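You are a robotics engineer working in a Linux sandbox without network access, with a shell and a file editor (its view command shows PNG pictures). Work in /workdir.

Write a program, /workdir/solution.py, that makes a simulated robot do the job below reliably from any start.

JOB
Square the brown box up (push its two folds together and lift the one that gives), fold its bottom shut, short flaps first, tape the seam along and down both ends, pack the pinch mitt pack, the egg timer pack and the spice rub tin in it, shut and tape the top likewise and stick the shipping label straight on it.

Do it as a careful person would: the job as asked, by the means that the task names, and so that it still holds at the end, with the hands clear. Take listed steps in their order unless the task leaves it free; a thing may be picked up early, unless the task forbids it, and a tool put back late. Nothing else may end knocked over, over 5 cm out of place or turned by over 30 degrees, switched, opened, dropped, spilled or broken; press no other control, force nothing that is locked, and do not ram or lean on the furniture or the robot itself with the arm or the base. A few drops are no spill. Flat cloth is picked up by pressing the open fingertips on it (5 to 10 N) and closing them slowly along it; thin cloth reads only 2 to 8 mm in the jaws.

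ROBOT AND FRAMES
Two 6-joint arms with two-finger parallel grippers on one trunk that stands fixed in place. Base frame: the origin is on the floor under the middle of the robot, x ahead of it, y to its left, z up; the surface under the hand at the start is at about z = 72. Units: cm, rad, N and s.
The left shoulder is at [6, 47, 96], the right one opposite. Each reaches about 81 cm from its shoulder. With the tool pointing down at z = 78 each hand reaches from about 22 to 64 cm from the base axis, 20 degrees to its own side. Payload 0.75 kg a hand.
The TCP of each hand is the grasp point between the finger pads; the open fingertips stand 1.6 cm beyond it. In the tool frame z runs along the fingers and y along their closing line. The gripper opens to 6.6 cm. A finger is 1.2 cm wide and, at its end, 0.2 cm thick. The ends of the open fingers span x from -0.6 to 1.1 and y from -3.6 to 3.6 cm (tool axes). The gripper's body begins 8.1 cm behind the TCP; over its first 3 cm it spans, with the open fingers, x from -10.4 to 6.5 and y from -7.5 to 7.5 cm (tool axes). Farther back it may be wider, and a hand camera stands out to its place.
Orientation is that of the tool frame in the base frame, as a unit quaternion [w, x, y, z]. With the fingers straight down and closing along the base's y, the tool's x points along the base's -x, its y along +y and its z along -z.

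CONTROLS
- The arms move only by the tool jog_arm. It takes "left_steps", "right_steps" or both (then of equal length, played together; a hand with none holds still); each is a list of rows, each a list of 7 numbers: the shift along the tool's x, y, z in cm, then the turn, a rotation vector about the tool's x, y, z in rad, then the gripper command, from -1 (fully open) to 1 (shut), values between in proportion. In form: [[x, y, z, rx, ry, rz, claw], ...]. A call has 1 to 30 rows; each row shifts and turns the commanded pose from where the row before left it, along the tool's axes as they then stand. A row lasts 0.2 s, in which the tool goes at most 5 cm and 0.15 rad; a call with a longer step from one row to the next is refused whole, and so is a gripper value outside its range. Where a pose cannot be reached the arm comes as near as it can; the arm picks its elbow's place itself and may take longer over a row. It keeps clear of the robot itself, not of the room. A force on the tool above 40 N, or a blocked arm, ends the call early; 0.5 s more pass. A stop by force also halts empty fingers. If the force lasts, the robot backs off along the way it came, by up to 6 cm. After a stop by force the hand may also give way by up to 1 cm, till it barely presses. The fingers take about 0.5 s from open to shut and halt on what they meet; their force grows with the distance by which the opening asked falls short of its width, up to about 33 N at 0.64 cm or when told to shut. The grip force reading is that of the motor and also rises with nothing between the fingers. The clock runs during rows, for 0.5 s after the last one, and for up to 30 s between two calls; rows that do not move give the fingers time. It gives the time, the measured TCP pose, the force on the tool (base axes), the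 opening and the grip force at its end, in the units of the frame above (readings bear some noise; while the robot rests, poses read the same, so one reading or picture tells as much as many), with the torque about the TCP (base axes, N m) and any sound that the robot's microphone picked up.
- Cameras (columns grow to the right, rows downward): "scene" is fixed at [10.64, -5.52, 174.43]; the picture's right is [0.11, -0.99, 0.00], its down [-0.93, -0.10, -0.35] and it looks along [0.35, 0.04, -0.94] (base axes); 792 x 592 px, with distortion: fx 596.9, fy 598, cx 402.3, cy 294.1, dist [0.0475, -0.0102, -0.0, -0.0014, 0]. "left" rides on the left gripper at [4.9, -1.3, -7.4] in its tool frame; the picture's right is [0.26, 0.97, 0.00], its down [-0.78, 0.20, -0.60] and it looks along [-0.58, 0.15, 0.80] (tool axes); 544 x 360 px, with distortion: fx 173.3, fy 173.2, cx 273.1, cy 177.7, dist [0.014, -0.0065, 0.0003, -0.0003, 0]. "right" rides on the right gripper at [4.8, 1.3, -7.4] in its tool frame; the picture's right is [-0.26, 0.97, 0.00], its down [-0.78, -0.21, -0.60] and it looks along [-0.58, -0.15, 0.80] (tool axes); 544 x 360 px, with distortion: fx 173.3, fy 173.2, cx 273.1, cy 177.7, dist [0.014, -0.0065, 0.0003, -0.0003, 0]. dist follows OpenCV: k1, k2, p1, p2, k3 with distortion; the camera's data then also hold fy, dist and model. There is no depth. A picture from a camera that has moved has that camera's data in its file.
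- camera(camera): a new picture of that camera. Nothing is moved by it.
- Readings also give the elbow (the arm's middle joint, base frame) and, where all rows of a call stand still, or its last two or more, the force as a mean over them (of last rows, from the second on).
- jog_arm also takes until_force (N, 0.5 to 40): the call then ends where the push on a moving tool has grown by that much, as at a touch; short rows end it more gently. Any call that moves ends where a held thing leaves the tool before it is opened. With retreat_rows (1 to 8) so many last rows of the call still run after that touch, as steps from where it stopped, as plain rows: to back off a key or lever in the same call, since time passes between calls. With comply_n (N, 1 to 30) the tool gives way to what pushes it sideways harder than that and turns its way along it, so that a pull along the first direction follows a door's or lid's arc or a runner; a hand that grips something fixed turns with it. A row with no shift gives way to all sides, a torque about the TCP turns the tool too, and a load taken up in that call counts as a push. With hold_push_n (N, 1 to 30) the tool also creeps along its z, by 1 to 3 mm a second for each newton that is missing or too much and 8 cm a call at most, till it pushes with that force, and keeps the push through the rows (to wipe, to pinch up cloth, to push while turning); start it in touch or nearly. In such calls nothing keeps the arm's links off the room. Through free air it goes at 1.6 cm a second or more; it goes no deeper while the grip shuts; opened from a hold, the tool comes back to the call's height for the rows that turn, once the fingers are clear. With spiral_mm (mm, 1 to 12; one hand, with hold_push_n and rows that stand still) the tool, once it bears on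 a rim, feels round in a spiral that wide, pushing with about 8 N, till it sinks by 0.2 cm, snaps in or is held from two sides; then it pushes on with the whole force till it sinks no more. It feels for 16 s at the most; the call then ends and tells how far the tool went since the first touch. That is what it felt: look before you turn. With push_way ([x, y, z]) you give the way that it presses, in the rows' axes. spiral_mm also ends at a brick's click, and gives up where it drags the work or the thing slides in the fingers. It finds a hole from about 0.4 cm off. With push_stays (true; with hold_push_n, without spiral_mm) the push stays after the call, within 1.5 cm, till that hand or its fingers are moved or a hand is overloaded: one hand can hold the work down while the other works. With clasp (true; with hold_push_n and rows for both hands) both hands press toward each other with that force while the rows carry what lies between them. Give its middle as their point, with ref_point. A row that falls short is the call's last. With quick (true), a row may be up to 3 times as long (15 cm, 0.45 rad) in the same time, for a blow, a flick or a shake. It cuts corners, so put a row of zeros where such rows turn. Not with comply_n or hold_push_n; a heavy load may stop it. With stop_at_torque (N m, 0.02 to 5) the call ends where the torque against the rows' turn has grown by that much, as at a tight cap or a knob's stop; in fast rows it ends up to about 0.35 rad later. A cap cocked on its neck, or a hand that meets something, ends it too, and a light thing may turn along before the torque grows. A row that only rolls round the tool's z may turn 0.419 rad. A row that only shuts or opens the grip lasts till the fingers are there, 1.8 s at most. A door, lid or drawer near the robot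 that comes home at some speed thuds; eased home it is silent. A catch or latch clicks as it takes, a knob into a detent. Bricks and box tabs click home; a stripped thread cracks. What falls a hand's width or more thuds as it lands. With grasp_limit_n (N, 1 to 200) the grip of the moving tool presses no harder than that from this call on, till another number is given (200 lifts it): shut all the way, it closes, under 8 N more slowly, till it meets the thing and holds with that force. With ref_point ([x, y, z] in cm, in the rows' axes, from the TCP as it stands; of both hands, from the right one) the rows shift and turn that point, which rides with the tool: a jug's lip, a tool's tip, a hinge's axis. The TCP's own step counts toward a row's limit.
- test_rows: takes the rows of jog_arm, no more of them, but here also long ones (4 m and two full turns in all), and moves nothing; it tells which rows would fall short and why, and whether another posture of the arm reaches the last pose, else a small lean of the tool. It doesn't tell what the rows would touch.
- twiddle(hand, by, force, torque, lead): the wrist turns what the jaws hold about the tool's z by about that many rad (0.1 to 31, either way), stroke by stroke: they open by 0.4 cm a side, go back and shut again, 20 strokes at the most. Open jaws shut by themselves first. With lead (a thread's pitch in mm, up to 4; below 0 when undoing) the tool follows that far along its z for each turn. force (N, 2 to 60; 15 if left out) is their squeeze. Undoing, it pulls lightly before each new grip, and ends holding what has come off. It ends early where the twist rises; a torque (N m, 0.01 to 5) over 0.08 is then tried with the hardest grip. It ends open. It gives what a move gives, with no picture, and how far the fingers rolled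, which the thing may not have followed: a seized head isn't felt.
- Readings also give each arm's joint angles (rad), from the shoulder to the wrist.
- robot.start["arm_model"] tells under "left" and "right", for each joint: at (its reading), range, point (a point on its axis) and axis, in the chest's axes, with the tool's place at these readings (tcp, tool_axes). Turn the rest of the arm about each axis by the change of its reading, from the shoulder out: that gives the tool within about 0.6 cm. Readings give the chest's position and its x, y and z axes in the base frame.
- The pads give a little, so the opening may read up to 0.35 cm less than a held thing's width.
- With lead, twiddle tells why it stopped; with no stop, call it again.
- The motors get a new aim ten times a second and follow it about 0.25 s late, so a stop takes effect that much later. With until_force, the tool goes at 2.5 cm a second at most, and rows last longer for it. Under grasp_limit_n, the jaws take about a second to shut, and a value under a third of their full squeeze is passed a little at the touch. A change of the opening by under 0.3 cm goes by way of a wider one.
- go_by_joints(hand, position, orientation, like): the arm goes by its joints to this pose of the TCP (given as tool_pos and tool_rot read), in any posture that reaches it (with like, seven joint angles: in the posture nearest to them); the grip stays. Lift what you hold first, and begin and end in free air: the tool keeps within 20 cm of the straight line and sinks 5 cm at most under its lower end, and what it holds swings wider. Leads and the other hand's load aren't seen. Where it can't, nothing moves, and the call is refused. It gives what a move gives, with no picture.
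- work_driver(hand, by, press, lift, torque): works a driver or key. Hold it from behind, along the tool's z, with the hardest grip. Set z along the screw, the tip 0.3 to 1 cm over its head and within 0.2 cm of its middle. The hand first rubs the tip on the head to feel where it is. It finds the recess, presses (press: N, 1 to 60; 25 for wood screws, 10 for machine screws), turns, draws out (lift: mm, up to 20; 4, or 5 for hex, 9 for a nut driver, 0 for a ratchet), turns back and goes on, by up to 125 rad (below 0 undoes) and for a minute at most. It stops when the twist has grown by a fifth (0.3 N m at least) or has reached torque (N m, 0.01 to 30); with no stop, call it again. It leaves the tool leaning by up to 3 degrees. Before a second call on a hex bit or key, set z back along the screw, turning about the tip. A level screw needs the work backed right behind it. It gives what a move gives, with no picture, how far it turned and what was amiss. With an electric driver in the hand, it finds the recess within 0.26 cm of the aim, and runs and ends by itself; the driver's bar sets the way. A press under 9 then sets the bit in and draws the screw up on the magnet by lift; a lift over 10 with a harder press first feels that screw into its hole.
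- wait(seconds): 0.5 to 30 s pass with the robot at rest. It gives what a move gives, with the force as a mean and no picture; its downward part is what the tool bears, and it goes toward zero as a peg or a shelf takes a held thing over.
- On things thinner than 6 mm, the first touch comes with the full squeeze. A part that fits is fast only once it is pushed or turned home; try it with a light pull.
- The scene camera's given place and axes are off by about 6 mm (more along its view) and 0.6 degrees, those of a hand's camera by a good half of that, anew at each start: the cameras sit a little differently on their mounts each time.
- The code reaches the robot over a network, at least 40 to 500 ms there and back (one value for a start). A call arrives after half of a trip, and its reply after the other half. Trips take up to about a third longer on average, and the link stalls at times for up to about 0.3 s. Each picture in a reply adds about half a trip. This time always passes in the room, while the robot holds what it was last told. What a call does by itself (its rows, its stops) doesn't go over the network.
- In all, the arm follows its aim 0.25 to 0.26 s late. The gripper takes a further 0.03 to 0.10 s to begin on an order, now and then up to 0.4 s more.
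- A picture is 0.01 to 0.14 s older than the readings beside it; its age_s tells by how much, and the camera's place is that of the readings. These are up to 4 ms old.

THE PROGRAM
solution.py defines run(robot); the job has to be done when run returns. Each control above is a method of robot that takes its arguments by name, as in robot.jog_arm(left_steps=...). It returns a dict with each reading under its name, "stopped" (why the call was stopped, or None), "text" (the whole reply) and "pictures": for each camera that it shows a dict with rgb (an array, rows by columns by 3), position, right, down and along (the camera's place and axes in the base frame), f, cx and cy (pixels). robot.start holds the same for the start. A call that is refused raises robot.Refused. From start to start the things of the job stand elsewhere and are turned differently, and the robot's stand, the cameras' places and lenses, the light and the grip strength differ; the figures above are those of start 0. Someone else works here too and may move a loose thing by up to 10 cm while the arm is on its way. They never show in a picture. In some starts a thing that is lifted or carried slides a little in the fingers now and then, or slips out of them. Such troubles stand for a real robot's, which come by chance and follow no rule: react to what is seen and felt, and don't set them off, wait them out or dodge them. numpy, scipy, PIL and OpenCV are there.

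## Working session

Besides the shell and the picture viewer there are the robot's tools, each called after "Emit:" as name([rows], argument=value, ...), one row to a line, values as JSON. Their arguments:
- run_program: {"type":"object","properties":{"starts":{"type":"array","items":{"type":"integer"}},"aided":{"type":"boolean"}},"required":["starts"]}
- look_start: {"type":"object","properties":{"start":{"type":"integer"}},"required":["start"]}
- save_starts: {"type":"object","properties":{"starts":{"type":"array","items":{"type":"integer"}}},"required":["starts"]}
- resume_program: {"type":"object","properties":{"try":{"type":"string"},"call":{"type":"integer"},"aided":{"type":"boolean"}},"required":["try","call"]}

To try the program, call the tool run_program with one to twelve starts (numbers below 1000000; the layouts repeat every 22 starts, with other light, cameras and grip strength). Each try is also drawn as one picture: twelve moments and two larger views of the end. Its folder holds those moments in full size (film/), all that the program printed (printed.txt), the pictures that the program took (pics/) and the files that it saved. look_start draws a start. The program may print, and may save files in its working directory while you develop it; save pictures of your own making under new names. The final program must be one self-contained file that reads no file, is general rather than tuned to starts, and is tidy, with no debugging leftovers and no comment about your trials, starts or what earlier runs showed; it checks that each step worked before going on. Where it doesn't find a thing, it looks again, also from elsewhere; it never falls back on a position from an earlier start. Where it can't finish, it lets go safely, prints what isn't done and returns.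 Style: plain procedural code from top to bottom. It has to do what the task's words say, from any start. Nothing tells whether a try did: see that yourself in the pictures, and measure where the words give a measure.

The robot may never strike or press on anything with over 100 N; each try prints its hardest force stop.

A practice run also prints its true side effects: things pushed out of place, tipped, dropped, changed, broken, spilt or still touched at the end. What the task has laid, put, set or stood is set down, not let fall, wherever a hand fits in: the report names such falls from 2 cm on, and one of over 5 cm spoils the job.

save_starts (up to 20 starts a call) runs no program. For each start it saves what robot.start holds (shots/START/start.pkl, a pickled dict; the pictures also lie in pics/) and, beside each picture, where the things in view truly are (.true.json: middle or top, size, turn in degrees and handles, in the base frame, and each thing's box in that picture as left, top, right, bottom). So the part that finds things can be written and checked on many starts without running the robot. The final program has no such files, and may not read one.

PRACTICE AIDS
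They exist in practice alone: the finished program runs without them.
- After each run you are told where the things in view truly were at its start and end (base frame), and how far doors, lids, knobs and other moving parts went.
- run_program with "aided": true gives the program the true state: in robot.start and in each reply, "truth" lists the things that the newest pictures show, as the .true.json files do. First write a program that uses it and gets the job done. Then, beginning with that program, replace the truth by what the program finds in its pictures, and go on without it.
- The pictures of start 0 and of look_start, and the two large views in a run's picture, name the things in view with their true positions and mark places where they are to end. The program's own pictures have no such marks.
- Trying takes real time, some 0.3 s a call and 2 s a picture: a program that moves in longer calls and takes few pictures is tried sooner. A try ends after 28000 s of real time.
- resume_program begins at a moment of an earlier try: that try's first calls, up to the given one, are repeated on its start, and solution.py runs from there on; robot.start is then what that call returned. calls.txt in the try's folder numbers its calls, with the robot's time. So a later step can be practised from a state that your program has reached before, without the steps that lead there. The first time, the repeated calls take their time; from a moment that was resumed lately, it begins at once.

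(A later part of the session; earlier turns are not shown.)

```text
truly, at the start (base frame, cm): brown box middle [37.0, -8.9, 72.2], turned -95.0 degrees; pinch mitt pack middle [42.4, 15.2, 74.4], turned 18.0 degrees; brown box inside top [32.6, -8.5, 80.3], turned -95.0 degrees; egg timer pack middle [39.2, 23.6, 74.2], turned 21.0 degrees; spice rub tin middle [35.8, 32.2, 74.4], turned 21.0 degrees; shipping label middle [65.6, 20.1, 79.5], turned -74.0 degrees; brown box left wall middle [37.4, -4.9, 72.8], turned to 2.0 degrees (shut 90.0, open 0.0); brown box left bottom flap middle [28.7, -4.1, 72.8], turned to 0.0 degrees (shut 90.0, open 0.0); brown box front bottom flap middle [27.9, -8.1, 72.2], turned to 0.0 degrees (shut 90.0, open 0.0); brown box left top flap middle [46.1, -5.7, 72.8], turned to 0.0 degrees (shut 90.0, open 0.0); prize tray middle [39.2, 23.6, 72.4], turned 21.0 degrees; brown box front top flap middle [46.1, -9.8, 72.2], turned to 0.0 degrees (shut 90.0, open 0.0); brown box back wall middle [35.5, -24.9, 73.1], turned to 178.0 degrees (shut 90.0, open 0.0); brown box back bottom flap middle [26.4, -24.0, 73.1], turned to 0.0 degrees (shut 90.0, open 0.0); brown box back top flap middle [44.6, -25.7, 73.1], turned to 0.0 degrees (shut 90.0, open 0.0); brown box right wall middle [35.2, -28.9, 72.5], turned to 2.0 degrees (shut 90.0, open 0.0)
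truly, at the end (base frame, cm): brown box middle [40.8, -4.6, 77.2], turned 4.0 degrees; shipping label middle [40.7, -8.9, 82.5], turned -86.0 degrees; brown box back top flap middle [41.7, -16.8, 82.3], turned to 89.9 degrees (shut 90.0, open 0.0); brown box left top flap middle [33.3, -13.3, 81.9], turned to 90.0 degrees (shut 90.0, open 0.0); brown box back wall middle [42.0, -20.9, 77.2], turned to 90.3 degrees (shut 90.0, open 0.0); brown box left wall middle [29.3, -13.6, 77.2], turned to 89.7 degrees (shut 90.0, open 0.0); prize tray middle [39.2, 23.6, 72.4], turned 21.0 degrees; brown box front top flap middle [41.1, -8.6, 82.3], turned to 90.3 degrees (shut 90.0, open 0.0); red tape gun middle [45.3, -44.8, 74.9], turned 5.0 degrees; brown box right top flap middle [49.5, -12.2, 81.9], turned to 90.0 degrees (shut 90.0, open 0.0); brown box back bottom flap middle [41.7, -16.8, 72.2], turned to 90.0 degrees (shut 90.0, open 0.0); brown box right wall middle [53.6, -11.9, 77.2], turned to 89.7 degrees (shut 90.0, open 0.0)
truly, parts that move: brown box left wall turns from 90 (shut) to 0 (open) degrees: 2 at the start, 2 to 135 on the way, 89.7 at the end; brown box left bottom flap turns from 90 (shut) to 0 (open) degrees: 0 at the start, 0 to 136.6 on the way, 89.7 at the end; brown box front bottom flap turns from 90 (shut) to 0 (open) degrees: 0 at the start, 0 to 90.3 on the way, 90 at the end; brown box left top flap turns from 90 (shut) to 0 (open) degrees: 0 at the start, 0 to 136.1 on the way, 90 at the end; brown box front top flap turns from 90 (shut) to 0 (open) degrees: 0 at the start, -1.8 to 90.3 on the way, 90.3 at the end; brown box back wall turns from 90 (shut) to 0 (open) degrees: 178 at the start, 45 to 178 on the way, 90.3 at the end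; brown box back bottom flap turns from 90 (shut) to 0 (open) degrees: 0 at the start, -8.9 to 90.3 on the way, 90 at the end; brown box back top flap turns from 90 (shut) to 0 (open) degrees: 0 at the start, -1.3 to 90.3 on the way, 89.9 at the end
The box is packed, taped and labelled.

start 380: the program ran to its end; ended at 1635 s after 646 calls; force stops 0; side effects: none; picture: runs/113_start380/film.png
truly, at the start (base frame, cm): brown box middle [41.3, -8.5, 72.2], turned -90.0 degrees; pinch mitt pack middle [52.5, 29.1, 74.4], turned 77.0 degrees; brown box inside top [36.8, -8.5, 80.3], turned -90.0 degrees; egg timer pack middle [43.6, 30.5, 74.2], turned 81.0 degrees; spice rub tin middle [34.5, 32.0, 74.4], turned 81.0 degrees; shipping label middle [64.7, 21.0, 79.5], turned -90.0 degrees; brown box left bottom flap middle [32.6, -4.5, 72.8], turned to 0.0 degrees (shut 90.0, open 0.0); brown box left wall middle [41.3, -4.5, 72.8], turned to 2.0 degrees (shut 90.0, open 0.0); prize tray middle [43.6, 30.5, 72.4], turned 81.0 degrees; brown box front bottom flap middle [32.2, -8.5, 72.2], turned to 0.0 degrees (shut 90.0, open 0.0); brown box left top flap middle [50.0, -4.5, 72.8], turned to 0.0 degrees (shut 90.0, open 0.0); brown box front top flap middle [50.4, -8.5, 72.2], turned to 0.0 degrees (shut 90.0, open 0.0); brown box back bottom flap middle [32.2, -24.5, 73.1], turned to 0.0 degrees (shut 90.0, open 0.0); brown box back wall middle [41.3, -24.5, 73.1], turned to 178.0 degrees (shut 90.0, open 0.0); brown box back top flap middle [50.4, -24.5, 73.1], turned to 0.0 degrees (shut 90.0, open 0.0); label feeder middle [67.3, 21.0, 75.7], turned -90.0 degrees
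truly, at the end (base frame, cm): brown box middle [40.2, -6.0, 77.2], turned 5.0 degrees; shipping label middle [40.5, -10.1, 82.5], turned -85.0 degrees; brown box back top flap middle [41.3, -18.3, 82.3], turned to 89.9 degrees (shut 90.0, open 0.0); brown box left top flap middle [32.9, -14.9, 81.9], turned to 90.0 degrees (shut 90.0, open 0.0); brown box back wall middle [41.7, -22.3, 77.2], turned to 90.1 degrees (shut 90.0, open 0.0); brown box left wall middle [28.8, -15.3, 77.2], turned to 89.9 degrees (shut 90.0, open 0.0); brown box front top flap middle [40.6, -10.1, 82.3], turned to 90.3 degrees (shut 90.0, open 0.0); prize tray middle [43.6, 30.5, 72.4], turned 81.0 degrees; red tape gun middle [42.6, -46.0, 74.9], turned -5.0 degrees; brown box right top flap middle [49.0, -13.4, 81.9], turned to 90.0 degrees (shut 90.0, open 0.0); brown box right wall middle [53.1, -13.1, 77.2], turned to 89.9 degrees (shut 90.0, open 0.0)
truly, parts that move: brown box left bottom flap turns from 90 (shut) to 0 (open) degrees: 0 at the start, 0 to 135.8 on the way, 89.7 at the end; brown box left wall turns from 90 (shut) to 0 (open) degrees: 2 at the start, 2 to 135 on the way, 89.9 at the end; brown box front bottom flap turns from 90 (shut) to 0 (open) degrees: 0 at the start, 0 to 90.3 on the way, 90 at the end; brown box left top flap turns from 90 (shut) to 0 (open) degrees: 0 at the start, 0 to 136.1 on the way, 90 at the end; brown box front top flap turns from 90 (shut) to 0 (open) degrees: 0 at the start, -0.7 to 90.3 on the way, 90.3 at the end; brown box back bottom flap turns from 90 (shut) to 0 (open) degrees: 0 at the start, -7.6 to 90.3 on the way, 90 at the end; brown box back wall turns from 90 (shut) to 0 (open) degrees: 178 at the start, 45 to 178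 on the way, 90.1 at the end; brown box back top flap turns from 90 (shut) to 0 (open) degrees: 0 at the start, -1.4 to 90.3 on the way, 89.9 at the end
The box is packed, taped and labelled.

start 383: the program ran to its end; ended at 1524 s after 683 calls; force stops 0; side effects: none; picture: runs/113_start383/film.png
truly, at the start (base frame, cm): brown box middle [39.0, -17.0, 72.2], turned -82.0 degrees; pinch mitt pack middle [43.5, 6.0, 74.4], turned -8.0 degrees; brown box inside top [34.6, -17.6, 80.3], turned -82.0 degrees; egg timer pack middle [44.1, 15.0, 74.2], turned -4.0 degrees; spice rub tin middle [44.8, 24.2, 74.4], turned -4.0 degrees; shipping label middle [63.0, 12.7, 79.5], turned -72.0 degrees; prize tray middle [44.1, 15.0, 72.4], turned -4.0 degrees; brown box back wall middle [41.3, -32.8, 73.1], turned to 178.0 degrees (shut 90.0, open 0.0); brown box left wall middle [38.5, -13.0, 72.8], turned to 2.0 degrees (shut 90.0, open 0.0); brown box front top flap middle [48.1, -15.7, 72.2], turned to 0.0 degrees (shut 90.0, open 0.0); brown box back top flap middle [50.4, -31.5, 73.1], turned to 0.0 degrees (shut 90.0, open 0.0); brown box front bottom flap middle [30.0, -18.3, 72.2], turned to 0.0 degrees (shut 90.0, open 0.0); brown box left top flap middle [47.1, -11.7, 72.8], turned to 0.0 degrees (shut 90.0, open 0.0); brown box back bottom flap middle [32.3, -34.1, 73.1], turned to 0.0 degrees (shut 90.0, open 0.0); brown box left bottom flap middle [29.8, -14.3, 72.8], turned to 0.0 degrees (shut 90.0, open 0.0); brown box right wall middle [41.9, -36.8, 72.5], turned to 2.0 degrees (shut 90.0, open 0.0)
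truly, at the end (base frame, cm): brown box middle [40.4, -5.9, 77.2], turned 4.0 degrees; shipping label middle [40.7, -10.0, 82.5], turned -86.0 degrees; brown box back top flap middle [41.4, -18.1, 82.3], turned to 89.9 degrees (shut 90.0, open 0.0); brown box left top flap middle [33.0, -14.7, 81.9], turned to 90.0 degrees (shut 90.0, open 0.0); brown box back wall middle [41.7, -22.2, 77.2], turned to 90.1 degrees (shut 90.0, open 0.0); brown box left wall middle [28.9, -15.0, 77.2], turned to 89.9 degrees (shut 90.0, open 0.0); brown box front top flap middle [40.7, -9.9, 82.3], turned to 90.3 degrees (shut 90.0, open 0.0); brown box back bottom flap middle [41.4, -18.1, 72.2], turned to 90.0 degrees (shut 90.0, open 0.0); red tape gun middle [43.8, -53.0, 74.9], turned 2.0 degrees; prize tray middle [44.1, 15.0, 72.4], turned -4.0 degrees
truly, parts that move: brown box back wall turns from 90 (shut) to 0 (open) degrees: 178 at the start, 45 to 178 on the way, 90.1 at the end; brown box left wall turns from 90 (shut) to 0 (open) degrees: 2 at the start, 2 to 135 on the way, 89.9 at the end; brown box front top flap turns from 90 (shut) to 0 (open) degrees: 0 at the start, -2.6 to 90.3 on the way, 90.3 at the end; brown box back top flap turns from 90 (shut) to 0 (open) degrees: 0 at the start, -0.9 to 90.3 on the way, 89.9 at the end; brown box front bottom flap turns from 90 (shut) to 0 (open) degrees: 0 at the start, 0 to 90.3 on the way, 90 at the end; brown box left top flap turns from 90 (shut) to 0 (open) degrees: 0 at the start, 0 to 136.2 on the way, 90 at the end; brown box back bottom flap turns from 90 (shut) to 0 (open) degrees: 0 at the start, -8.3 to 90.3 on the way, 90 at the end; brown box left bottom flap turns from 90 (shut) to 0 (open) degrees: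 0 at the start, 0 to 136.8 on the way, 89.7 at the end
The box is packed, taped and labelled.

start 385: the program ran to its end; ended at 1730 s after 659 calls; force stops 0; side effects: none; picture: runs/113_start385/film.png
truly, at the start (base frame, cm): brown box middle [39.1, -9.1, 72.2], turned -92.0 degrees; pinch mitt pack middle [35.9, 18.4, 74.4], turned -95.0 degrees; brown box inside top [34.7, -8.9, 80.3], turned -92.0 degrees; egg timer pack middle [44.9, 18.2, 74.2], turned -91.0 degrees; spice rub tin middle [54.1, 18.0, 74.4], turned -91.0 degrees; shipping label middle [65.0, 18.5, 79.5], turned -87.0 degrees; brown box front bottom flap middle [30.0, -8.8, 72.2], turned to 0.0 degrees (shut 90.0, open 0.0); brown box left bottom flap middle [30.5, -4.8, 72.8], turned to 0.0 degrees (shut 90.0, open 0.0); brown box left wall middle [39.2, -5.1, 72.8], turned to 2.0 degrees (shut 90.0, open 0.0); brown box back bottom flap middle [29.6, -24.8, 73.1], turned to 0.0 degrees (shut 90.0, open 0.0); brown box back wall middle [38.7, -25.0, 73.1], turned to 178.0 degrees (shut 90.0, open 0.0); brown box left top flap middle [48.0, -5.3, 72.8], turned to 0.0 degrees (shut 90.0, open 0.0); brown box front top flap middle [48.3, -9.3, 72.2], turned to 0.0 degrees (shut 90.0, open 0.0); brown box back top flap middle [47.8, -25.3, 73.1], turned to 0.0 degrees (shut 90.0, open 0.0); prize tray middle [44.9, 18.2, 72.4], turned -91.0 degrees
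truly, at the end (base frame, cm): brown box middle [40.3, -6.0, 77.2], turned 4.0 degrees; shipping label middle [40.7, -10.3, 82.5], turned -86.0 degrees; brown box back top flap middle [41.2, -18.2, 82.3], turned to 89.9 degrees (shut 90.0, open 0.0); brown box left top flap middle [32.8, -14.8, 81.9], turned to 90.0 degrees (shut 90.0, open 0.0); brown box back wall middle [41.5, -22.3, 77.2], turned to 90.1 degrees (shut 90.0, open 0.0); brown box left wall middle [28.8, -15.1, 77.2], turned to 89.9 degrees (shut 90.0, open 0.0); brown box front top flap middle [40.6, -10.0, 82.3], turned to 90.3 degrees (shut 90.0, open 0.0); red tape gun middle [43.6, -47.5, 74.9], turned -21.0 degrees; brown box right top flap middle [49.0, -13.5, 81.9], turned to 90.0 degrees (shut 90.0, open 0.0); prize tray middle [44.9, 18.2, 72.4], turned -91.0 degrees; brown box right wall middle [53.1, -13.2, 77.2], turned to 89.9 degrees (shut 90.0, open 0.0)
truly, parts that move: brown box front bottom flap turns from 90 (shut) to 0 (open) degrees: 0 at the start, 0 to 90.3 on the way, 90 at the end; brown box left bottom flap turns from 90 (shut) to 0 (open) degrees: 0 at the start, 0 to 135.6 on the way, 89.7 at the end; brown box left wall turns from 90 (shut) to 0 (open) degrees: 2 at the start, 2 to 135 on the way, 89.9 at the end; brown box back bottom flap turns from 90 (shut) to 0 (open) degrees: 0 at the start, -9.1 to 90.3 on the way, 90 at the end; brown box back wall turns from 90 (shut) to 0 (open) degrees: 178 at the start, 45 to 178 on the way, 90.1 at the end; brown box left top flap turns from 90 (shut) to 0 (open) degrees: 0 at the start, 0 to 136.1 on the way, 90 at the end; brown box front top flap turns from 90 (shut) to 0 (open) degrees: 0 at the start, -1 to 90.3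 on the way, 90.3 at the end; brown box back top flap turns from 90 (shut) to 0 (open) degrees: 0 at the start, -1.8 to 90.3 on the way, 89.9 at the end
The box is packed, taped and labelled.

start 387: the program ran to its end; ended at 1967 s after 776 calls; force stops 0; side effects: none; picture: runs/113_start387/film.png
truly, at the start (base frame, cm): brown box middle [44.0, -11.8, 72.2], turned -112.0 degrees; pinch mitt pack middle [33.4, 18.0, 74.4], turned -101.0 degrees; brown box inside top [39.9, -10.1, 80.3], turned -112.0 degrees; egg timer pack middle [42.3, 16.8, 74.2], turned -98.0 degrees; spice rub tin middle [51.5, 15.5, 74.4], turned -98.0 degrees; shipping label middle [65.9, 12.0, 79.5], turned -74.0 degrees; brown box front bottom flap middle [35.6, -8.3, 72.2], turned to -0.0 degrees (shut 90.0, open 0.0); brown box left bottom flap middle [37.4, -4.8, 72.8], turned to 0.1 degrees (shut 90.0, open 0.0); brown box back bottom flap middle [29.5, -23.1, 73.1], turned to 0.1 degrees (shut 90.0, open 0.0); brown box left wall middle [45.5, -8.1, 72.8], turned to 2.0 degrees (shut 90.0, open 0.0); brown box back wall middle [37.9, -26.6, 73.1], turned to 178.0 degrees (shut 90.0, open 0.0); brown box right bottom flap middle [28.3, -27.0, 72.4], turned to -0.1 degrees (shut 90.0, open 0.0); prize tray middle [42.3, 16.8, 72.4], turned -98.0 degrees; brown box left top flap middle [53.6, -11.4, 72.8], turned to 0.1 degrees (shut 90.0, open 0.0); brown box front top flap middle [52.5, -15.3, 72.2], turned to -0.0 degrees (shut 90.0, open 0.0); brown box back top flap middle [46.4, -30.1, 73.1], turned to 0.1 degrees (shut 90.0, open 0.0)
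truly, at the end (base frame, cm): brown box middle [40.0, -6.3, 77.2], turned 4.0 degrees; shipping label middle [40.4, -10.6, 82.5], turned -86.0 degrees; brown box back top flap middle [40.9, -18.5, 82.3], turned to 89.9 degrees (shut 90.0, open 0.0); brown box left top flap middle [32.5, -15.0, 81.9], turned to 90.0 degrees (shut 90.0, open 0.0); brown box back wall middle [41.2, -22.6, 77.2], turned to 90.1 degrees (shut 90.0, open 0.0); brown box left wall middle [28.4, -15.3, 77.2], turned to 89.9 degrees (shut 90.0, open 0.0); brown box front top flap middle [40.3, -10.3, 82.3], turned to 90.3 degrees (shut 90.0, open 0.0); prize tray middle [42.3, 16.8, 72.4], turned -98.0 degrees; red tape gun middle [44.5, -57.7, 74.9], turned 5.0 degrees; brown box front bottom flap middle [40.3, -10.3, 72.2], turned to 90.0 degrees (shut 90.0, open 0.0)
truly, parts that move: brown box front bottom flap turns from 90 (shut) to 0 (open) degrees: -0 at the start, -0 to 90.3 on the way, 90 at the end; brown box left bottom flap turns from 90 (shut) to 0 (open) degrees: 0.1 at the start, 0.1 to 135.8 on the way, 89.7 at the end; brown box back bottom flap turns from 90 (shut) to 0 (open) degrees: 0.1 at the start, -3.4 to 90.3 on the way, 90 at the end; brown box left wall turns from 90 (shut) to 0 (open) degrees: 2 at the start, 2 to 135 on the way, 89.9 at the end; brown box back wall turns from 90 (shut) to 0 (open) degrees: 178 at the start, 45 to 178 on the way, 90.1 at the end; brown box right bottom flap turns from 90 (shut) to 0 (open) degrees: -0.1 at the start, -0.1 to 136.1 on the way, 89.7 at the end; brown box left top flap turns from 90 (shut) to 0 (open) degrees: 0.1 at the start, 0 to 135.8 on the way, 90 at the end; brown box front top flap turns from 90 (shut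) to 0 (open) degrees: -0 at the start, -1.5 to 90.3 on the way, 90.3 at the end
Trouble: the tape has not stuck all the way
The box is packed, taped and labelled.

start 389: the program ran to its end; ended at 1590 s after 660 calls; force stops 0; side effects: none; picture: runs/113_start389/film.png
truly, at the start (base frame, cm): brown box middle [41.3, -18.5, 72.2], turned -90.0 degrees; pinch mitt pack middle [50.5, 24.0, 74.4], turned 109.0 degrees; brown box inside top [36.8, -18.5, 80.3], turned -90.0 degrees; egg timer pack middle [42.2, 20.5, 74.2], turned 113.0 degrees; spice rub tin middle [33.7, 16.9, 74.4], turned 113.0 degrees; shipping label middle [64.7, 11.0, 79.5], turned -90.0 degrees; prize tray middle [42.2, 20.5, 72.4], turned 113.0 degrees; brown box left wall middle [41.3, -14.5, 72.8], turned to 2.0 degrees (shut 90.0, open 0.0); brown box left bottom flap middle [32.6, -14.5, 72.8], turned to 0.0 degrees (shut 90.0, open 0.0); brown box front bottom flap middle [32.2, -18.5, 72.2], turned to 0.0 degrees (shut 90.0, open 0.0); brown box left top flap middle [50.0, -14.5, 72.8], turned to 0.0 degrees (shut 90.0, open 0.0); brown box front top flap middle [50.4, -18.5, 72.2], turned to 0.0 degrees (shut 90.0, open 0.0); brown box back wall middle [41.3, -34.5, 73.1], turned to 178.0 degrees (shut 90.0, open 0.0); brown box back bottom flap middle [32.2, -34.5, 73.1], turned to 0.0 degrees (shut 90.0, open 0.0); brown box back top flap middle [50.4, -34.5, 73.1], turned to 0.0 degrees (shut 90.0, open 0.0); label feeder middle [67.3, 11.0, 75.7], turned -90.0 degrees
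truly, at the end (base frame, cm): brown box middle [41.5, -5.7, 77.2], turned 1.0 degrees; shipping label middle [41.6, -9.7, 82.5], turned -88.0 degrees; brown box back top flap middle [41.8, -18.0, 82.3], turned to 89.9 degrees (shut 90.0, open 0.0); brown box left top flap middle [33.6, -14.1, 81.9], turned to 90.0 degrees (shut 90.0, open 0.0); brown box back wall middle [41.9, -22.1, 77.2], turned to 90.1 degrees (shut 90.0, open 0.0); brown box left wall middle [29.5, -14.2, 77.2], turned to 89.9 degrees (shut 90.0, open 0.0); brown box front top flap middle [41.6, -9.8, 82.3], turned to 90.3 degrees (shut 90.0, open 0.0); brown box right top flap middle [49.8, -13.7, 81.9], turned to 90.0 degrees (shut 90.0, open 0.0); prize tray middle [42.2, 20.5, 72.4], turned 113.0 degrees; red tape gun middle [43.5, -56.2, 74.9], turned -7.0 degrees; brown box right wall middle [53.9, -13.6, 77.2], turned to 89.9 degrees (shut 90.0, open 0.0)
truly, parts that move: brown box left wall turns from 90 (shut) to 0 (open) degrees: 2 at the start, 2 to 135 on the way, 89.9 at the end; brown box left bottom flap turns from 90 (shut) to 0 (open) degrees: 0 at the start, 0 to 136.9 on the way, 89.7 at the end; brown box front bottom flap turns from 90 (shut) to 0 (open) degrees: 0 at the start, 0 to 90.3 on the way, 90 at the end; brown box left top flap turns from 90 (shut) to 0 (open) degrees: 0 at the start, 0 to 136.7 on the way, 90 at the end; brown box front top flap turns from 90 (shut) to 0 (open) degrees: 0 at the start, -2.6 to 90.3 on the way, 90.3 at the end; brown box back wall turns from 90 (shut) to 0 (open) degrees: 178 at the start, 45 to 178 on the way, 90.1 at the end; brown box back bottom flap turns from 90 (shut) to 0 (open) degrees: 0 at the start, -7.7 to 90.3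 on the way, 90 at the end; brown box back top flap turns from 90 (shut) to 0 (open) degrees: 0 at the start, -1 to 90.3 on the way, 89.9 at the end
The box is packed, taped and labelled.

start 390: the program ran to its end; ended at 1717 s after 641 calls; force stops 0; side effects: none; picture: runs/113_start390/film.png
truly, at the start (base frame, cm): brown box middle [37.9, -18.1, 72.2], turned -86.0 degrees; pinch mitt pack middle [37.5, 11.3, 74.4], turned -33.0 degrees; brown box inside top [33.4, -18.4, 80.3], turned -86.0 degrees; egg timer pack middle [41.9, 19.2, 74.2], turned -29.0 degrees; spice rub tin middle [46.4, 27.2, 74.4], turned -29.0 degrees; shipping label middle [68.0, 13.5, 79.5], turned -78.0 degrees; brown box left wall middle [37.6, -14.1, 72.8], turned to 2.0 degrees (shut 90.0, open 0.0); brown box left top flap middle [46.3, -13.5, 72.8], turned to 0.0 degrees (shut 90.0, open 0.0); brown box left bottom flap middle [28.9, -14.7, 72.8], turned to 0.0 degrees (shut 90.0, open 0.0); brown box front top flap middle [47.0, -17.5, 72.2], turned to 0.0 degrees (shut 90.0, open 0.0); brown box front bottom flap middle [28.8, -18.7, 72.2], turned to 0.0 degrees (shut 90.0, open 0.0); brown box back wall middle [39.0, -34.1, 73.1], turned to 178.0 degrees (shut 90.0, open 0.0); brown box back top flap middle [48.1, -33.4, 73.1], turned to 0.0 degrees (shut 90.0, open 0.0); brown box back bottom flap middle [29.9, -34.7, 73.1], turned to 0.0 degrees (shut 90.0, open 0.0); brown box right wall middle [39.3, -38.1, 72.5], turned to 2.0 degrees (shut 90.0, open 0.0); brown box right top flap middle [48.0, -37.5, 72.5], turned to -0.0 degrees (shut 90.0, open 0.0)
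truly, at the end (base frame, cm): brown box middle [39.4, -6.6, 77.2], turned 6.0 degrees; shipping label middle [40.0, -10.7, 82.5], turned -83.0 degrees; brown box back top flap middle [40.6, -18.8, 82.3], turned to 89.9 degrees (shut 90.0, open 0.0); brown box left top flap middle [32.1, -15.6, 81.9], turned to 90.0 degrees (shut 90.0, open 0.0); brown box back wall middle [41.0, -22.9, 77.2], turned to 90.2 degrees (shut 90.0, open 0.0); brown box left wall middle [28.1, -16.0, 77.2], turned to 89.8 degrees (shut 90.0, open 0.0); brown box front top flap middle [39.8, -10.7, 82.3], turned to 90.3 degrees (shut 90.0, open 0.0); brown box right top flap middle [48.3, -13.9, 81.9], turned to 90.0 degrees (shut 90.0, open 0.0); prize tray middle [41.9, 19.2, 72.4], turned -29.0 degrees; red tape gun middle [41.3, -56.3, 74.9], turned -11.0 degrees; brown box right wall middle [52.3, -13.5, 77.2], turned to 89.8 degrees (shut 90.0, open 0.0)
truly, parts that move: brown box left wall turns from 90 (shut) to 0 (open) degrees: 2 at the start, 2 to 135 on the way, 89.8 at the end; brown box left top flap turns from 90 (shut) to 0 (open) degrees: 0 at the start, 0 to 135.8 on the way, 90 at the end; brown box left bottom flap turns from 90 (shut) to 0 (open) degrees: 0 at the start, 0 to 136.5 on the way, 89.7 at the end; brown box front top flap turns from 90 (shut) to 0 (open) degrees: 0 at the start, -1.1 to 90.3 on the way, 90.3 at the end; brown box front bottom flap turns from 90 (shut) to 0 (open) degrees: 0 at the start, 0 to 90.3 on the way, 90 at the end; brown box back wall turns from 90 (shut) to 0 (open) degrees: 178 at the start, 45 to 178 on the way, 90.2 at the end; brown box back top flap turns from 90 (shut) to 0 (open) degrees: 0 at the start, -1.3 to 90.3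 on the way, 89.9 at the end; brown box back bottom flap turns from 90 (shut) to 0 (open) degrees: 0 at the start, -7.7 to 90.3 on the way, 90 at the end
The box is packed, taped and labelled.

start 391: the program ran to its end; ended at 1868 s after 793 calls; force stops 0; side effects: none; picture: runs/113_start391/film.png
truly, at the start (base frame, cm): brown box middle [38.9, -15.8, 72.2], turned -63.0 degrees; pinch mitt pack middle [35.0, 11.3, 74.4], turned -95.0 degrees; brown box inside top [35.0, -17.8, 80.3], turned -63.0 degrees; egg timer pack middle [44.0, 11.1, 74.2], turned -91.0 degrees; spice rub tin middle [53.2, 10.9, 74.4], turned -91.0 degrees; shipping label middle [66.2, 19.0, 79.5], turned -119.0 degrees; brown box left wall middle [37.2, -12.2, 72.8], turned to 2.0 degrees (shut 90.0, open 0.0); brown box left bottom flap middle [29.3, -16.2, 72.8], turned to 0.0 degrees (shut 90.0, open 0.0); brown box front bottom flap middle [30.8, -19.9, 72.2], turned to 0.0 degrees (shut 90.0, open 0.0); brown box left top flap middle [45.0, -8.3, 72.8], turned to 0.0 degrees (shut 90.0, open 0.0); brown box back wall middle [46.1, -30.1, 73.1], turned to 178.0 degrees (shut 90.0, open 0.0); brown box front top flap middle [47.1, -11.7, 72.2], turned to 0.0 degrees (shut 90.0, open 0.0); brown box back bottom flap middle [37.9, -34.2, 73.1], turned to 0.0 degrees (shut 90.0, open 0.0); prize tray middle [44.0, 11.1, 72.4], turned -91.0 degrees; brown box back top flap middle [54.3, -26.1, 73.1], turned to 0.0 degrees (shut 90.0, open 0.0); brown box right wall middle [47.9, -33.7, 72.5], turned to 2.0 degrees (shut 90.0, open 0.0)
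truly, at the end (base frame, cm): brown box middle [40.2, -5.8, 77.2], turned 2.0 degrees; shipping label middle [40.1, -10.0, 82.5], turned -88.0 degrees; brown box back top flap middle [40.5, -18.1, 82.3], turned to 89.9 degrees (shut 90.0, open 0.0); brown box left top flap middle [32.3, -14.2, 81.9], turned to 90.0 degrees (shut 90.0, open 0.0); brown box back wall middle [40.7, -22.2, 77.2], turned to 90.1 degrees (shut 90.0, open 0.0); brown box left wall middle [28.2, -14.3, 77.2], turned to 89.9 degrees (shut 90.0, open 0.0); brown box front top flap middle [40.3, -9.9, 82.3], turned to 90.3 degrees (shut 90.0, open 0.0); brown box right top flap middle [48.5, -13.8, 81.9], turned to 90.0 degrees (shut 90.0, open 0.0); red tape gun middle [41.2, -52.5, 74.9], turned -3.0 degrees; brown box back bottom flap middle [40.5, -18.1, 72.2], turned to 90.0 degrees (shut 90.0, open 0.0); brown box right wall middle [52.6, -13.7, 77.2], turned to 89.9 degrees (shut 90.0, open 0.0); prize tray middle [44.0, 11.1, 72.4], turned -91.0 degrees
truly, parts that move: brown box left wall turns from 90 (shut) to 0 (open) degrees: 2 at the start, 2 to 135 on the way, 89.9 at the end; brown box left bottom flap turns from 90 (shut) to 0 (open) degrees: 0 at the start, 0 to 136.7 on the way, 89.7 at the end; brown box front bottom flap turns from 90 (shut) to 0 (open) degrees: 0 at the start, -1.7 to 90.3 on the way, 90 at the end; brown box left top flap turns from 90 (shut) to 0 (open) degrees: 0 at the start, 0 to 135.7 on the way, 90 at the end; brown box back wall turns from 90 (shut) to 0 (open) degrees: 178 at the start, 45 to 178 on the way, 90.1 at the end; brown box front top flap turns from 90 (shut) to 0 (open) degrees: 0 at the start, -1.7 to 90.3 on the way, 90.3 at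 the end; brown box back bottom flap turns from 90 (shut) to 0 (open) degrees: 0 at the start, -4 to 90.3 on the way, 90 at the end; brown box back top flap turns from 90 (shut) to 0 (open) degrees: 0 at the start, -1.7 to 90.3 on the way, 89.9 at the end
Trouble: a move was stopped: stopped in row 7 (left hand): the held thing left the tool; the commanded pose is now the measured one
Trouble: the spice rub tin has been moved
Trouble: the pinch mitt pack is not properly in the right hand
The box is packed, taped and labelled.

start 394: the program ran to its end; ended at 1468 s after 574 calls; force stops 0; side effects: none; picture: runs/113_start394/film.png
truly, at the start (base frame, cm): brown box middle [28.3, -30.8, 72.2], turned -68.0 degrees; pinch mitt pack middle [36.7, 0.6, 74.4], turned 11.0 degrees; brown box inside top [24.1, -32.5, 80.3], turned -68.0 degrees; egg timer pack middle [34.5, 9.3, 74.2], turned 14.0 degrees; spice rub tin middle [32.2, 18.2, 74.4], turned 14.0 degrees; shipping label middle [53.8, 2.1, 79.5], turned -79.0 degrees; brown box left wall middle [26.8, -27.1, 72.8], turned to 2.0 degrees (shut 90.0, open 0.0); brown box back wall middle [34.2, -45.7, 73.1], turned to 178.0 degrees (shut 90.0, open 0.0); brown box front top flap middle [36.8, -27.5, 72.2], turned to 0.0 degrees (shut 90.0, open 0.0); brown box left top flap middle [34.9, -23.9, 72.8], turned to 0.0 degrees (shut 90.0, open 0.0); brown box back top flap middle [42.7, -42.3, 73.1], turned to 0.0 degrees (shut 90.0, open 0.0); brown box front bottom flap middle [19.8, -34.2, 72.2], turned to 0.0 degrees (shut 90.0, open 0.0); brown box left bottom flap middle [18.7, -30.3, 72.8], turned to 0.0 degrees (shut 90.0, open 0.0); brown box back bottom flap middle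 [25.7, -49.1, 73.1], turned to 0.0 degrees (shut 90.0, open 0.0); brown box right top flap middle [43.8, -46.2, 72.5], turned to -0.0 degrees (shut 90.0, open 0.0); prize tray middle [34.5, 9.3, 72.4], turned 14.0 degrees
truly, at the end (base frame, cm): brown box middle [35.4, -23.5, 85.1], turned 8.0 degrees; shipping label middle [53.8, 2.1, 79.5], turned -79.0 degrees; brown box front bottom flap middle [35.1, -21.0, 93.4], turned to 38.7 degrees (shut 90.0, open 0.0); brown box left bottom flap middle [26.6, -16.6, 89.9], turned to 88.6 degrees (shut 90.0, open 0.0); brown box left wall middle [22.6, -17.0, 85.1], turned to 87.6 degrees (shut 90.0, open 0.0); brown box back bottom flap middle [34.3, -10.5, 92.6], turned to 53.2 degrees (shut 90.0, open 0.0); brown box right bottom flap middle [42.7, -14.1, 89.9], turned to 88.9 degrees (shut 90.0, open 0.0); brown box front top flap middle [35.4, -23.5, 76.0], turned to 0.9 degrees (shut 90.0, open 0.0); brown box right wall middle [46.8, -13.8, 85.1], turned to 87.6 degrees (shut 90.0, open 0.0); brown box back wall middle [33.9, -7.2, 85.1], turned to 92.4 degrees (shut 90.0, open 0.0); brown box left top flap middle [22.6, -17.0, 76.4], turned to 0.0 degrees (shut 90.0, open 0.0); brown box right top flap middle [46.8, -13.8, 76.4], turned to -0.1 degrees (shut 90.0, open 0.0); prize tray middle [34.5, 9.3, 72.4], turned 14.0 degrees; brown box back top flap middle [33.9, -7.3, 76.0], turned to 1.0 degrees (shut 90.0, open 0.0); red tape gun middle [34.9, -63.9, 74.9], turned 9.0 degrees
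truly, parts that move: brown box left wall turns from 90 (shut) to 0 (open) degrees: 2 at the start, 2 to 134.8 on the way, 87.6 at the end; brown box back wall turns from 90 (shut) to 0 (open) degrees: 178 at the start, 45.2 to 178 on the way, 92.4 at the end; brown box front top flap turns from 90 (shut) to 0 (open) degrees: 0 at the start, -0.6 to 5.1 on the way, 0.9 at the end; brown box left top flap turns from 90 (shut) to 0 (open) degrees: 0 at the start, 0 to 0 on the way, 0 at the end; brown box back top flap turns from 90 (shut) to 0 (open) degrees: 0 at the start, -0.2 to 7.5 on the way, 1 at the end; brown box front bottom flap turns from 90 (shut) to 0 (open) degrees: 0 at the start, 0 to 82.9 on the way, 38.7 at the end; brown box left bottom flap turns from 90 (shut) to 0 (open) degrees: 0 at the start, 0 to 135.9 on the way, 88.6 at the end; brown box back bottom flap turns from 90 (shut) to 0 (open) degrees: 0 at the start, -8 to 90.3 on the way, 53.2 at the end
Trouble: the tape has not stuck all the way
Trouble: no tape came off the roll on the far end
Trouble: no tape came off the roll on the far end
Trouble: no tape came off the roll on the far end
Not done: tape the bottom; turn the box on its end; stand the box upright; make room for packing; pack the spice rub tin; pack the egg timer pack; pack the pinch mitt pack; fold the short top flaps; fold the long top flaps; tape the top; peel the label off; stick the label on
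```

View /workdir/runs/113_start394/film.png

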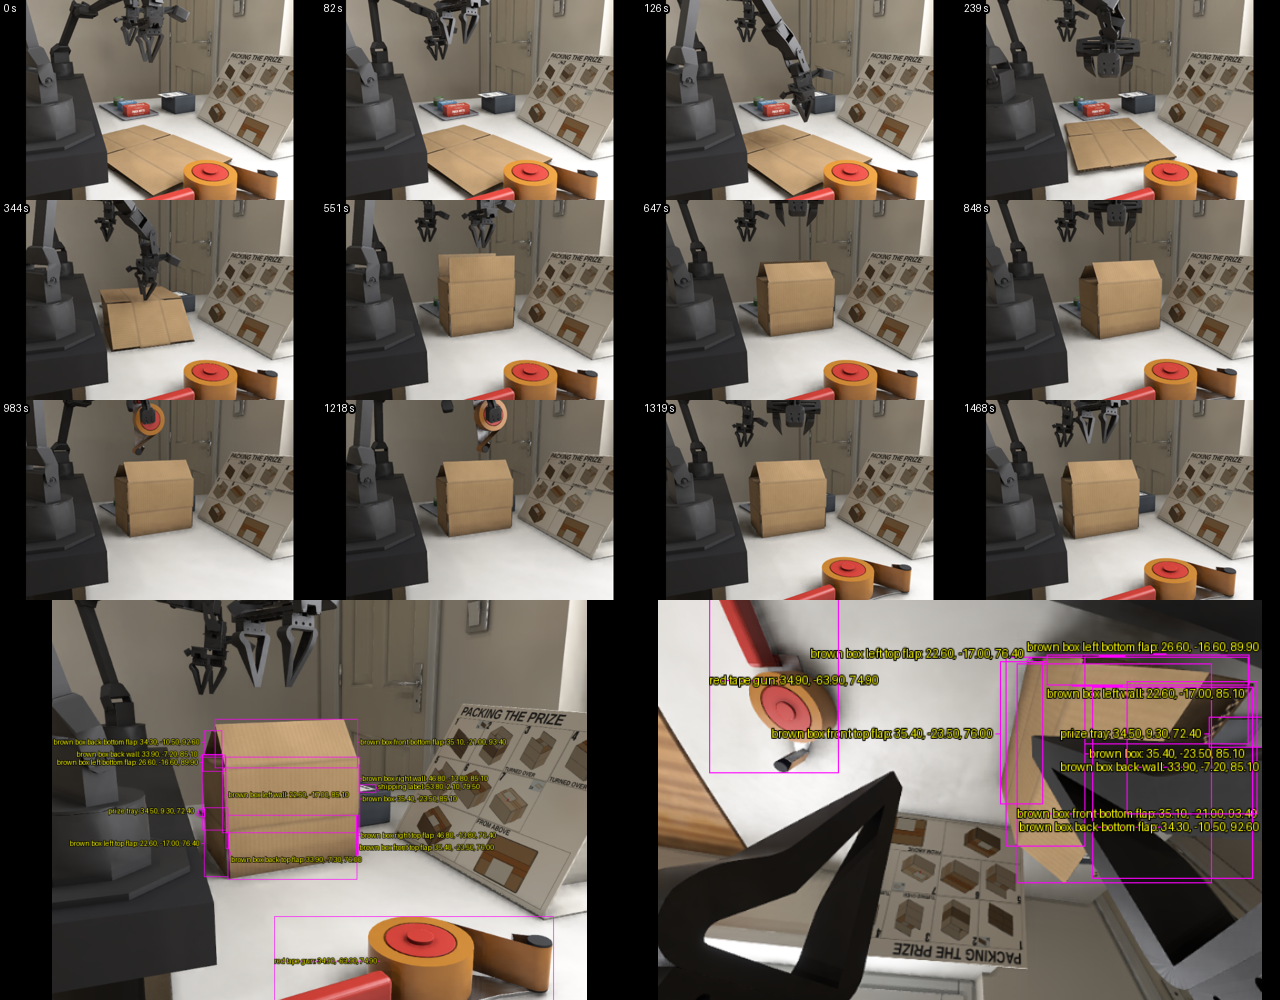

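```bash
cd /workdir && cat dev/sheet.py; cat dev/mont.py; grep -n -i "heard\|rip" runs/113_start394/calls.txt | head -40; sed -n 225,300p runs/113_start394/calls.txt | cut -c1-130
```

```text
"""sheet.py RUN [starts]: per run: bottom near end, bottom seam, top near end, top seam, label."""
import sys, os, json, glob, cv2, numpy as np
run = sys.argv[1]
dirs = [f'runs/{run}_start{s}' for s in sys.argv[2:]] or sorted(glob.glob(f'runs/{run}_start*'))
rows = []
for d in dirs:
    pics = sorted(glob.glob(d + '/pics/*_right.json'), key=lambda f: int(os.path.basename(f).split('_')[0]))
    cams = [(f, json.load(open(f))) for f in pics]
    near = []
    seq = sorted((os.path.basename(f)[:-5].split('_') for f in glob.glob(d + '/pics/*.json') if 'true' not in f), key=lambda t: int(t[0]))
    names = ''.join(t[1][0] for t in seq)
    index = {os.path.basename(f)[:-5]: i for i, (f, c) in enumerate(cams)}
    for k in range(40, len(seq) - 1):
        if names[k - 4:k + 1] == 'rlrsr':
            i = index['_'.join(seq[k])]
            p, a = np.array(cams[i][1]['position']), np.array(cams[i][1]['along'])
            if p[0] < 30 and -28 < p[1] < -5 and np.array(cams[i - 2][1]['position'])[1] < -28:
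                near.append((p[2] > 98, i))
                if os.environ.get('V'): print(d, seq[k], p.round(), a.round(1))
    tiles = []
    for bottom in (True, False):
        idx = [i for b, i in near if b == bottom]
        for k in (0, 1):
            im = cv2.imread(cams[idx[-1] + k][0][:-4] + 'png')[0:300, 112:432] if idx else np.zeros((300, 320, 3), 'uint8')
            cv2.putText(im, '%s %s x%d' % (d.split('start')[1], 'bottom' if bottom else 'top', len(idx)), (3, 16), 0, .55, (0, 255, 255), 1)
            tiles.append(im)
    last = sorted(glob.glob(d + '/pics/*_[lr]*.png'), key=lambda f: int(os.path.basename(f).split('_')[0]))[-1]
    tiles.append(cv2.imread(last)[0:300, 112:432])
    rows.append(np.hstack(tiles))
im = np.vstack(rows)
s = float(os.environ.get('SC', 0.75))
cv2.imwrite('view/v.png', cv2.resize(im, None, fx=s, fy=s, interpolation=cv2.INTER_AREA))
import cv2,sys,numpy as np
# usage: mont.py cols scale files...
cols=int(sys.argv[1]); sc=float(sys.argv[2])
import glob,os
if os.path.exists('/workdir/view/v.png'): os.remove('/workdir/view/v.png')
fs=[g+('@'+a.split('@')[1] if '@' in a else '') for a in sys.argv[3:] for g in sorted(glob.glob(a.split('@')[0]))]
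ims=[]
for f in fs:
    crop=None
    if '@' in f: f,c=f.split('@'); crop=list(map(int,c.split(',')))
    im=cv2.imread(f)
    if crop: im=im[crop[1]:crop[3],crop[0]:crop[2]]
    im=cv2.resize(im,None,fx=sc,fy=sc,interpolation=cv2.INTER_CUBIC if sc>1 else cv2.INTER_AREA)
    cv2.putText(im,f.split('/')[-1][:-4],(3,12),0,0.45,(0,255,255),1); ims.append(im)
H=max(i.shape[0] for i in ims);W=max(i.shape[1] for i in ims)
rows=(len(ims)+cols-1)//cols
o=np.zeros((rows*H,cols*W,3),np.uint8)
for k,i in enumerate(ims): o[k//cols*H:k//cols*H+i.shape[0],k%cols*W:k%cols*W+i.shape[1]]=i
cv2.imwrite('/workdir/view/v.png',o)
225 568.9 s jog_arm
226 569.3 s camera
227 569.9 s camera
228 570.5 s camera
229 572.6 s jog_arm
230 574.9 s jog_arm
231 576.7 s jog_arm
232 578.4 s jog_arm
233 580.1 s jog_arm
234 581.8 s jog_arm
235 583.6 s jog_arm
236 585.4 s jog_arm
237 587.1 s jog_arm
238 588.8 s jog_arm
239 590.5 s jog_arm
240 592.2 s jog_arm
241 594.0 s jog_arm
242 624.9 s wait
243 627.8 s jog_arm
244 633.9 s jog_arm
245 634.3 s camera
246 639.6 s jog_arm
247 646.0 s jog_arm
248 646.4 s camera
249 647.0 s camera
250 652.3 s jog_arm
251 652.7 s camera
252 655.3 s jog_arm
253 656.6 s jog_arm
254 657.1 s camera
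255 659.1 s jog_arm
256 659.5 s camera
257 661.4 s jog_arm
258 663.3 s jog_arm
259 669.9 s jog_arm
260 675.2 s jog_arm
261 680.4 s jog_arm
262 685.7 s jog_arm
263 688.2 s jog_arm
264 690.3 s jog_arm
265 692.0 s jog_arm
266 696.2 s jog_arm
267 698.2 s jog_arm
268 700.1 s jog_arm
269 702.4 s jog_arm
270 704.1 s jog_arm
271 705.4 s jog_arm
272 706.8 s jog_arm
273 708.7 s go_by_joints
274 710.7 s jog_arm
275 711.1 s camera
276 712.6 s jog_arm
277 713.0 s camera
278 716.6 s jog_arm
279 719.8 s jog_arm
280 721.6 s go_by_joints
281 725.2 s jog_arm
282 725.5 s camera
283 726.1 s camera
284 726.7 s camera
285 729.8 s jog_arm
286 734.1 s jog_arm
287 736.5 s jog_arm
288 737.8 s jog_arm
289 739.1 s jog_arm
290 742.0 s jog_arm
291 744.9 s jog_arm
292 748.1 s jog_arm
293 750.4 s jog_arm
294 755.9 s jog_arm
295 761.1 s jog_arm
296 765.6 s jog_arm
297 771.2 s jog_arm
298 775.1 s jog_arm
299 780.5 s jog_arm
300 782.6 s jog_arm
```

```bash
cd /workdir && cat dev/mk.sh; dev/mk.sh 0 6 2; sed -n 300,420p runs/113_start394/calls.txt | awk '{printf "%s:%s:%s ", $1,$2,substr($4,1,3)}'; echo; for s in 376 387; do V=1 python3 dev/sheet.py 113 $s; done
```

```text
#!/bin/bash
# mk.sh first last patience [checkpoint.pkl] [experiment.py]
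cd /workdir; cat src/*.py dev/harness.py $5 > solution.py
echo "FIRST, LAST, PATIENCE = $1, $2, $3" >> solution.py
if [ -n "$4" ]; then echo "RESUME = '/workdir/$4'" >> solution.py; python3 -c "import pickle; print('call', pickle.load(open('$4','rb'))[0])"; else echo "RESUME = None" >> solution.py; fi
python3 -m py_compile solution.py
300:782.6:jog 301:784.9:jog 302:787.8:jog 303:791.8:jog 304:795.9:jog 305:798.4:jog 306:804.0:jog 307:808.9:jog 308:811.1:jog 309:817.6:jog 310:819.4:jog 311:822.1:jog 312:824.4:jog 313:826.8:jog 314:827.2:cam 315:830.2:jog 316:836.3:jog 317:836.7:cam 318:842.0:jog 319:847.0:jog 320:847.4:cam 321:848.0:cam 322:850.6:jog 323:853.9:jog 324:855.6:jog 325:859.0:jog 326:863.9:jog 327:865.8:jog 328:867.1:jog 329:872.3:jog 330:872.7:cam 331:878.0:jog 332:883.0:jog 333:883.4:cam 334:884.0:cam 335:888.8:jog 336:889.2:cam 337:891.4:jog 338:891.8:cam 339:894.9:jog 340:900.2:jog 341:906.2:jog 342:906.6:cam 343:907.2:cam 344:907.8:cam 345:909.8:jog 346:912.1:jog 347:914.2:jog 348:916.7:jog 349:920.6:jog 350:921.0:cam 351:926.4:jog 352:929.9:jog 353:930.3:cam 354:930.9:cam 355:935.5:jog 356:935.9:cam 357:938.5:jog 358:939.9:jog 359:940.3:cam 360:942.3:jog 361:942.8:cam 362:944.7:jog 363:946.0:jog 364:948.0:jog 365:954.5:jog 366:959.8:jog 367:965.0:jog 368:966.3:jog 369:967.6:jog 370:972.9:jog 371:975.5:jog 372:977.4:jog 373:979.2:jog 374:983.0:jog 375:985.0:jog 376:986.9:jog 377:989.2:jog 378:990.7:jog 379:992.0:jog 380:993.4:jog 381:994.8:jog 382:996.7:go_ 383:998.7:jog 384:999.1:cam 385:1000.6:jog 386:1001.0:cam 387:1004.6:jog 388:1007.7:jog 389:1009.6:go_ 390:1012.9:jog 391:1013.3:cam 392:1013.9:cam 393:1014.5:cam 394:1016.2:jog 395:1017.5:jog 396:1020.3:jog 397:1024.6:jog 398:1026.9:jog 399:1028.3:jog 400:1029.6:jog 401:1032.5:jog 402:1035.5:jog 403:1037.2:jog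 404:1040.5:jog 405:1043.4:jog 406:1047.5:jog 407:1053.4:jog 408:1058.3:jog 409:1060.5:jog 410:1067.0:jog 411:1068.7:jog 412:1071.5:jog 413:1073.8:jog 414:1076.2:jog 415:1076.5:cam 416:1079.6:jog 417:1084.7:jog 418:1085.1:cam 419:1090.5:jog 420:1095.4:jog 
runs/113_start376 ['299', 'right'] [ 14. -17. 103.] [ 0.9  0.1 -0.4]
runs/113_start376 ['643', 'right'] [ 15. -18.  95.] [ 0.9  0.2 -0.4]
runs/113_start376 ['762', 'right'] [ 15. -17.  95.] [ 0.9  0.2 -0.4]
runs/113_start387 ['315', 'right'] [ 13. -18. 103.] [ 0.9  0.1 -0.5]
runs/113_start387 ['436', 'right'] [ 13. -20. 103.] [ 0.9  0.1 -0.5]
runs/113_start387 ['774', 'right'] [ 14. -19.  95.] [ 0.9  0.1 -0.5]
```

```bash
cd /workdir && python3 dev/mont.py 4 0.7 runs/113_start376/pics/{643,645,647,649}_right.png runs/113_start387/pics/{315,317,319,321}_right.png runs/113_start394/pics/{275,277,384,386}_left.png runs/113_start394/pics/{282,283,284,391,392,393}_[lr]*.png
```

```text
(no output)
```

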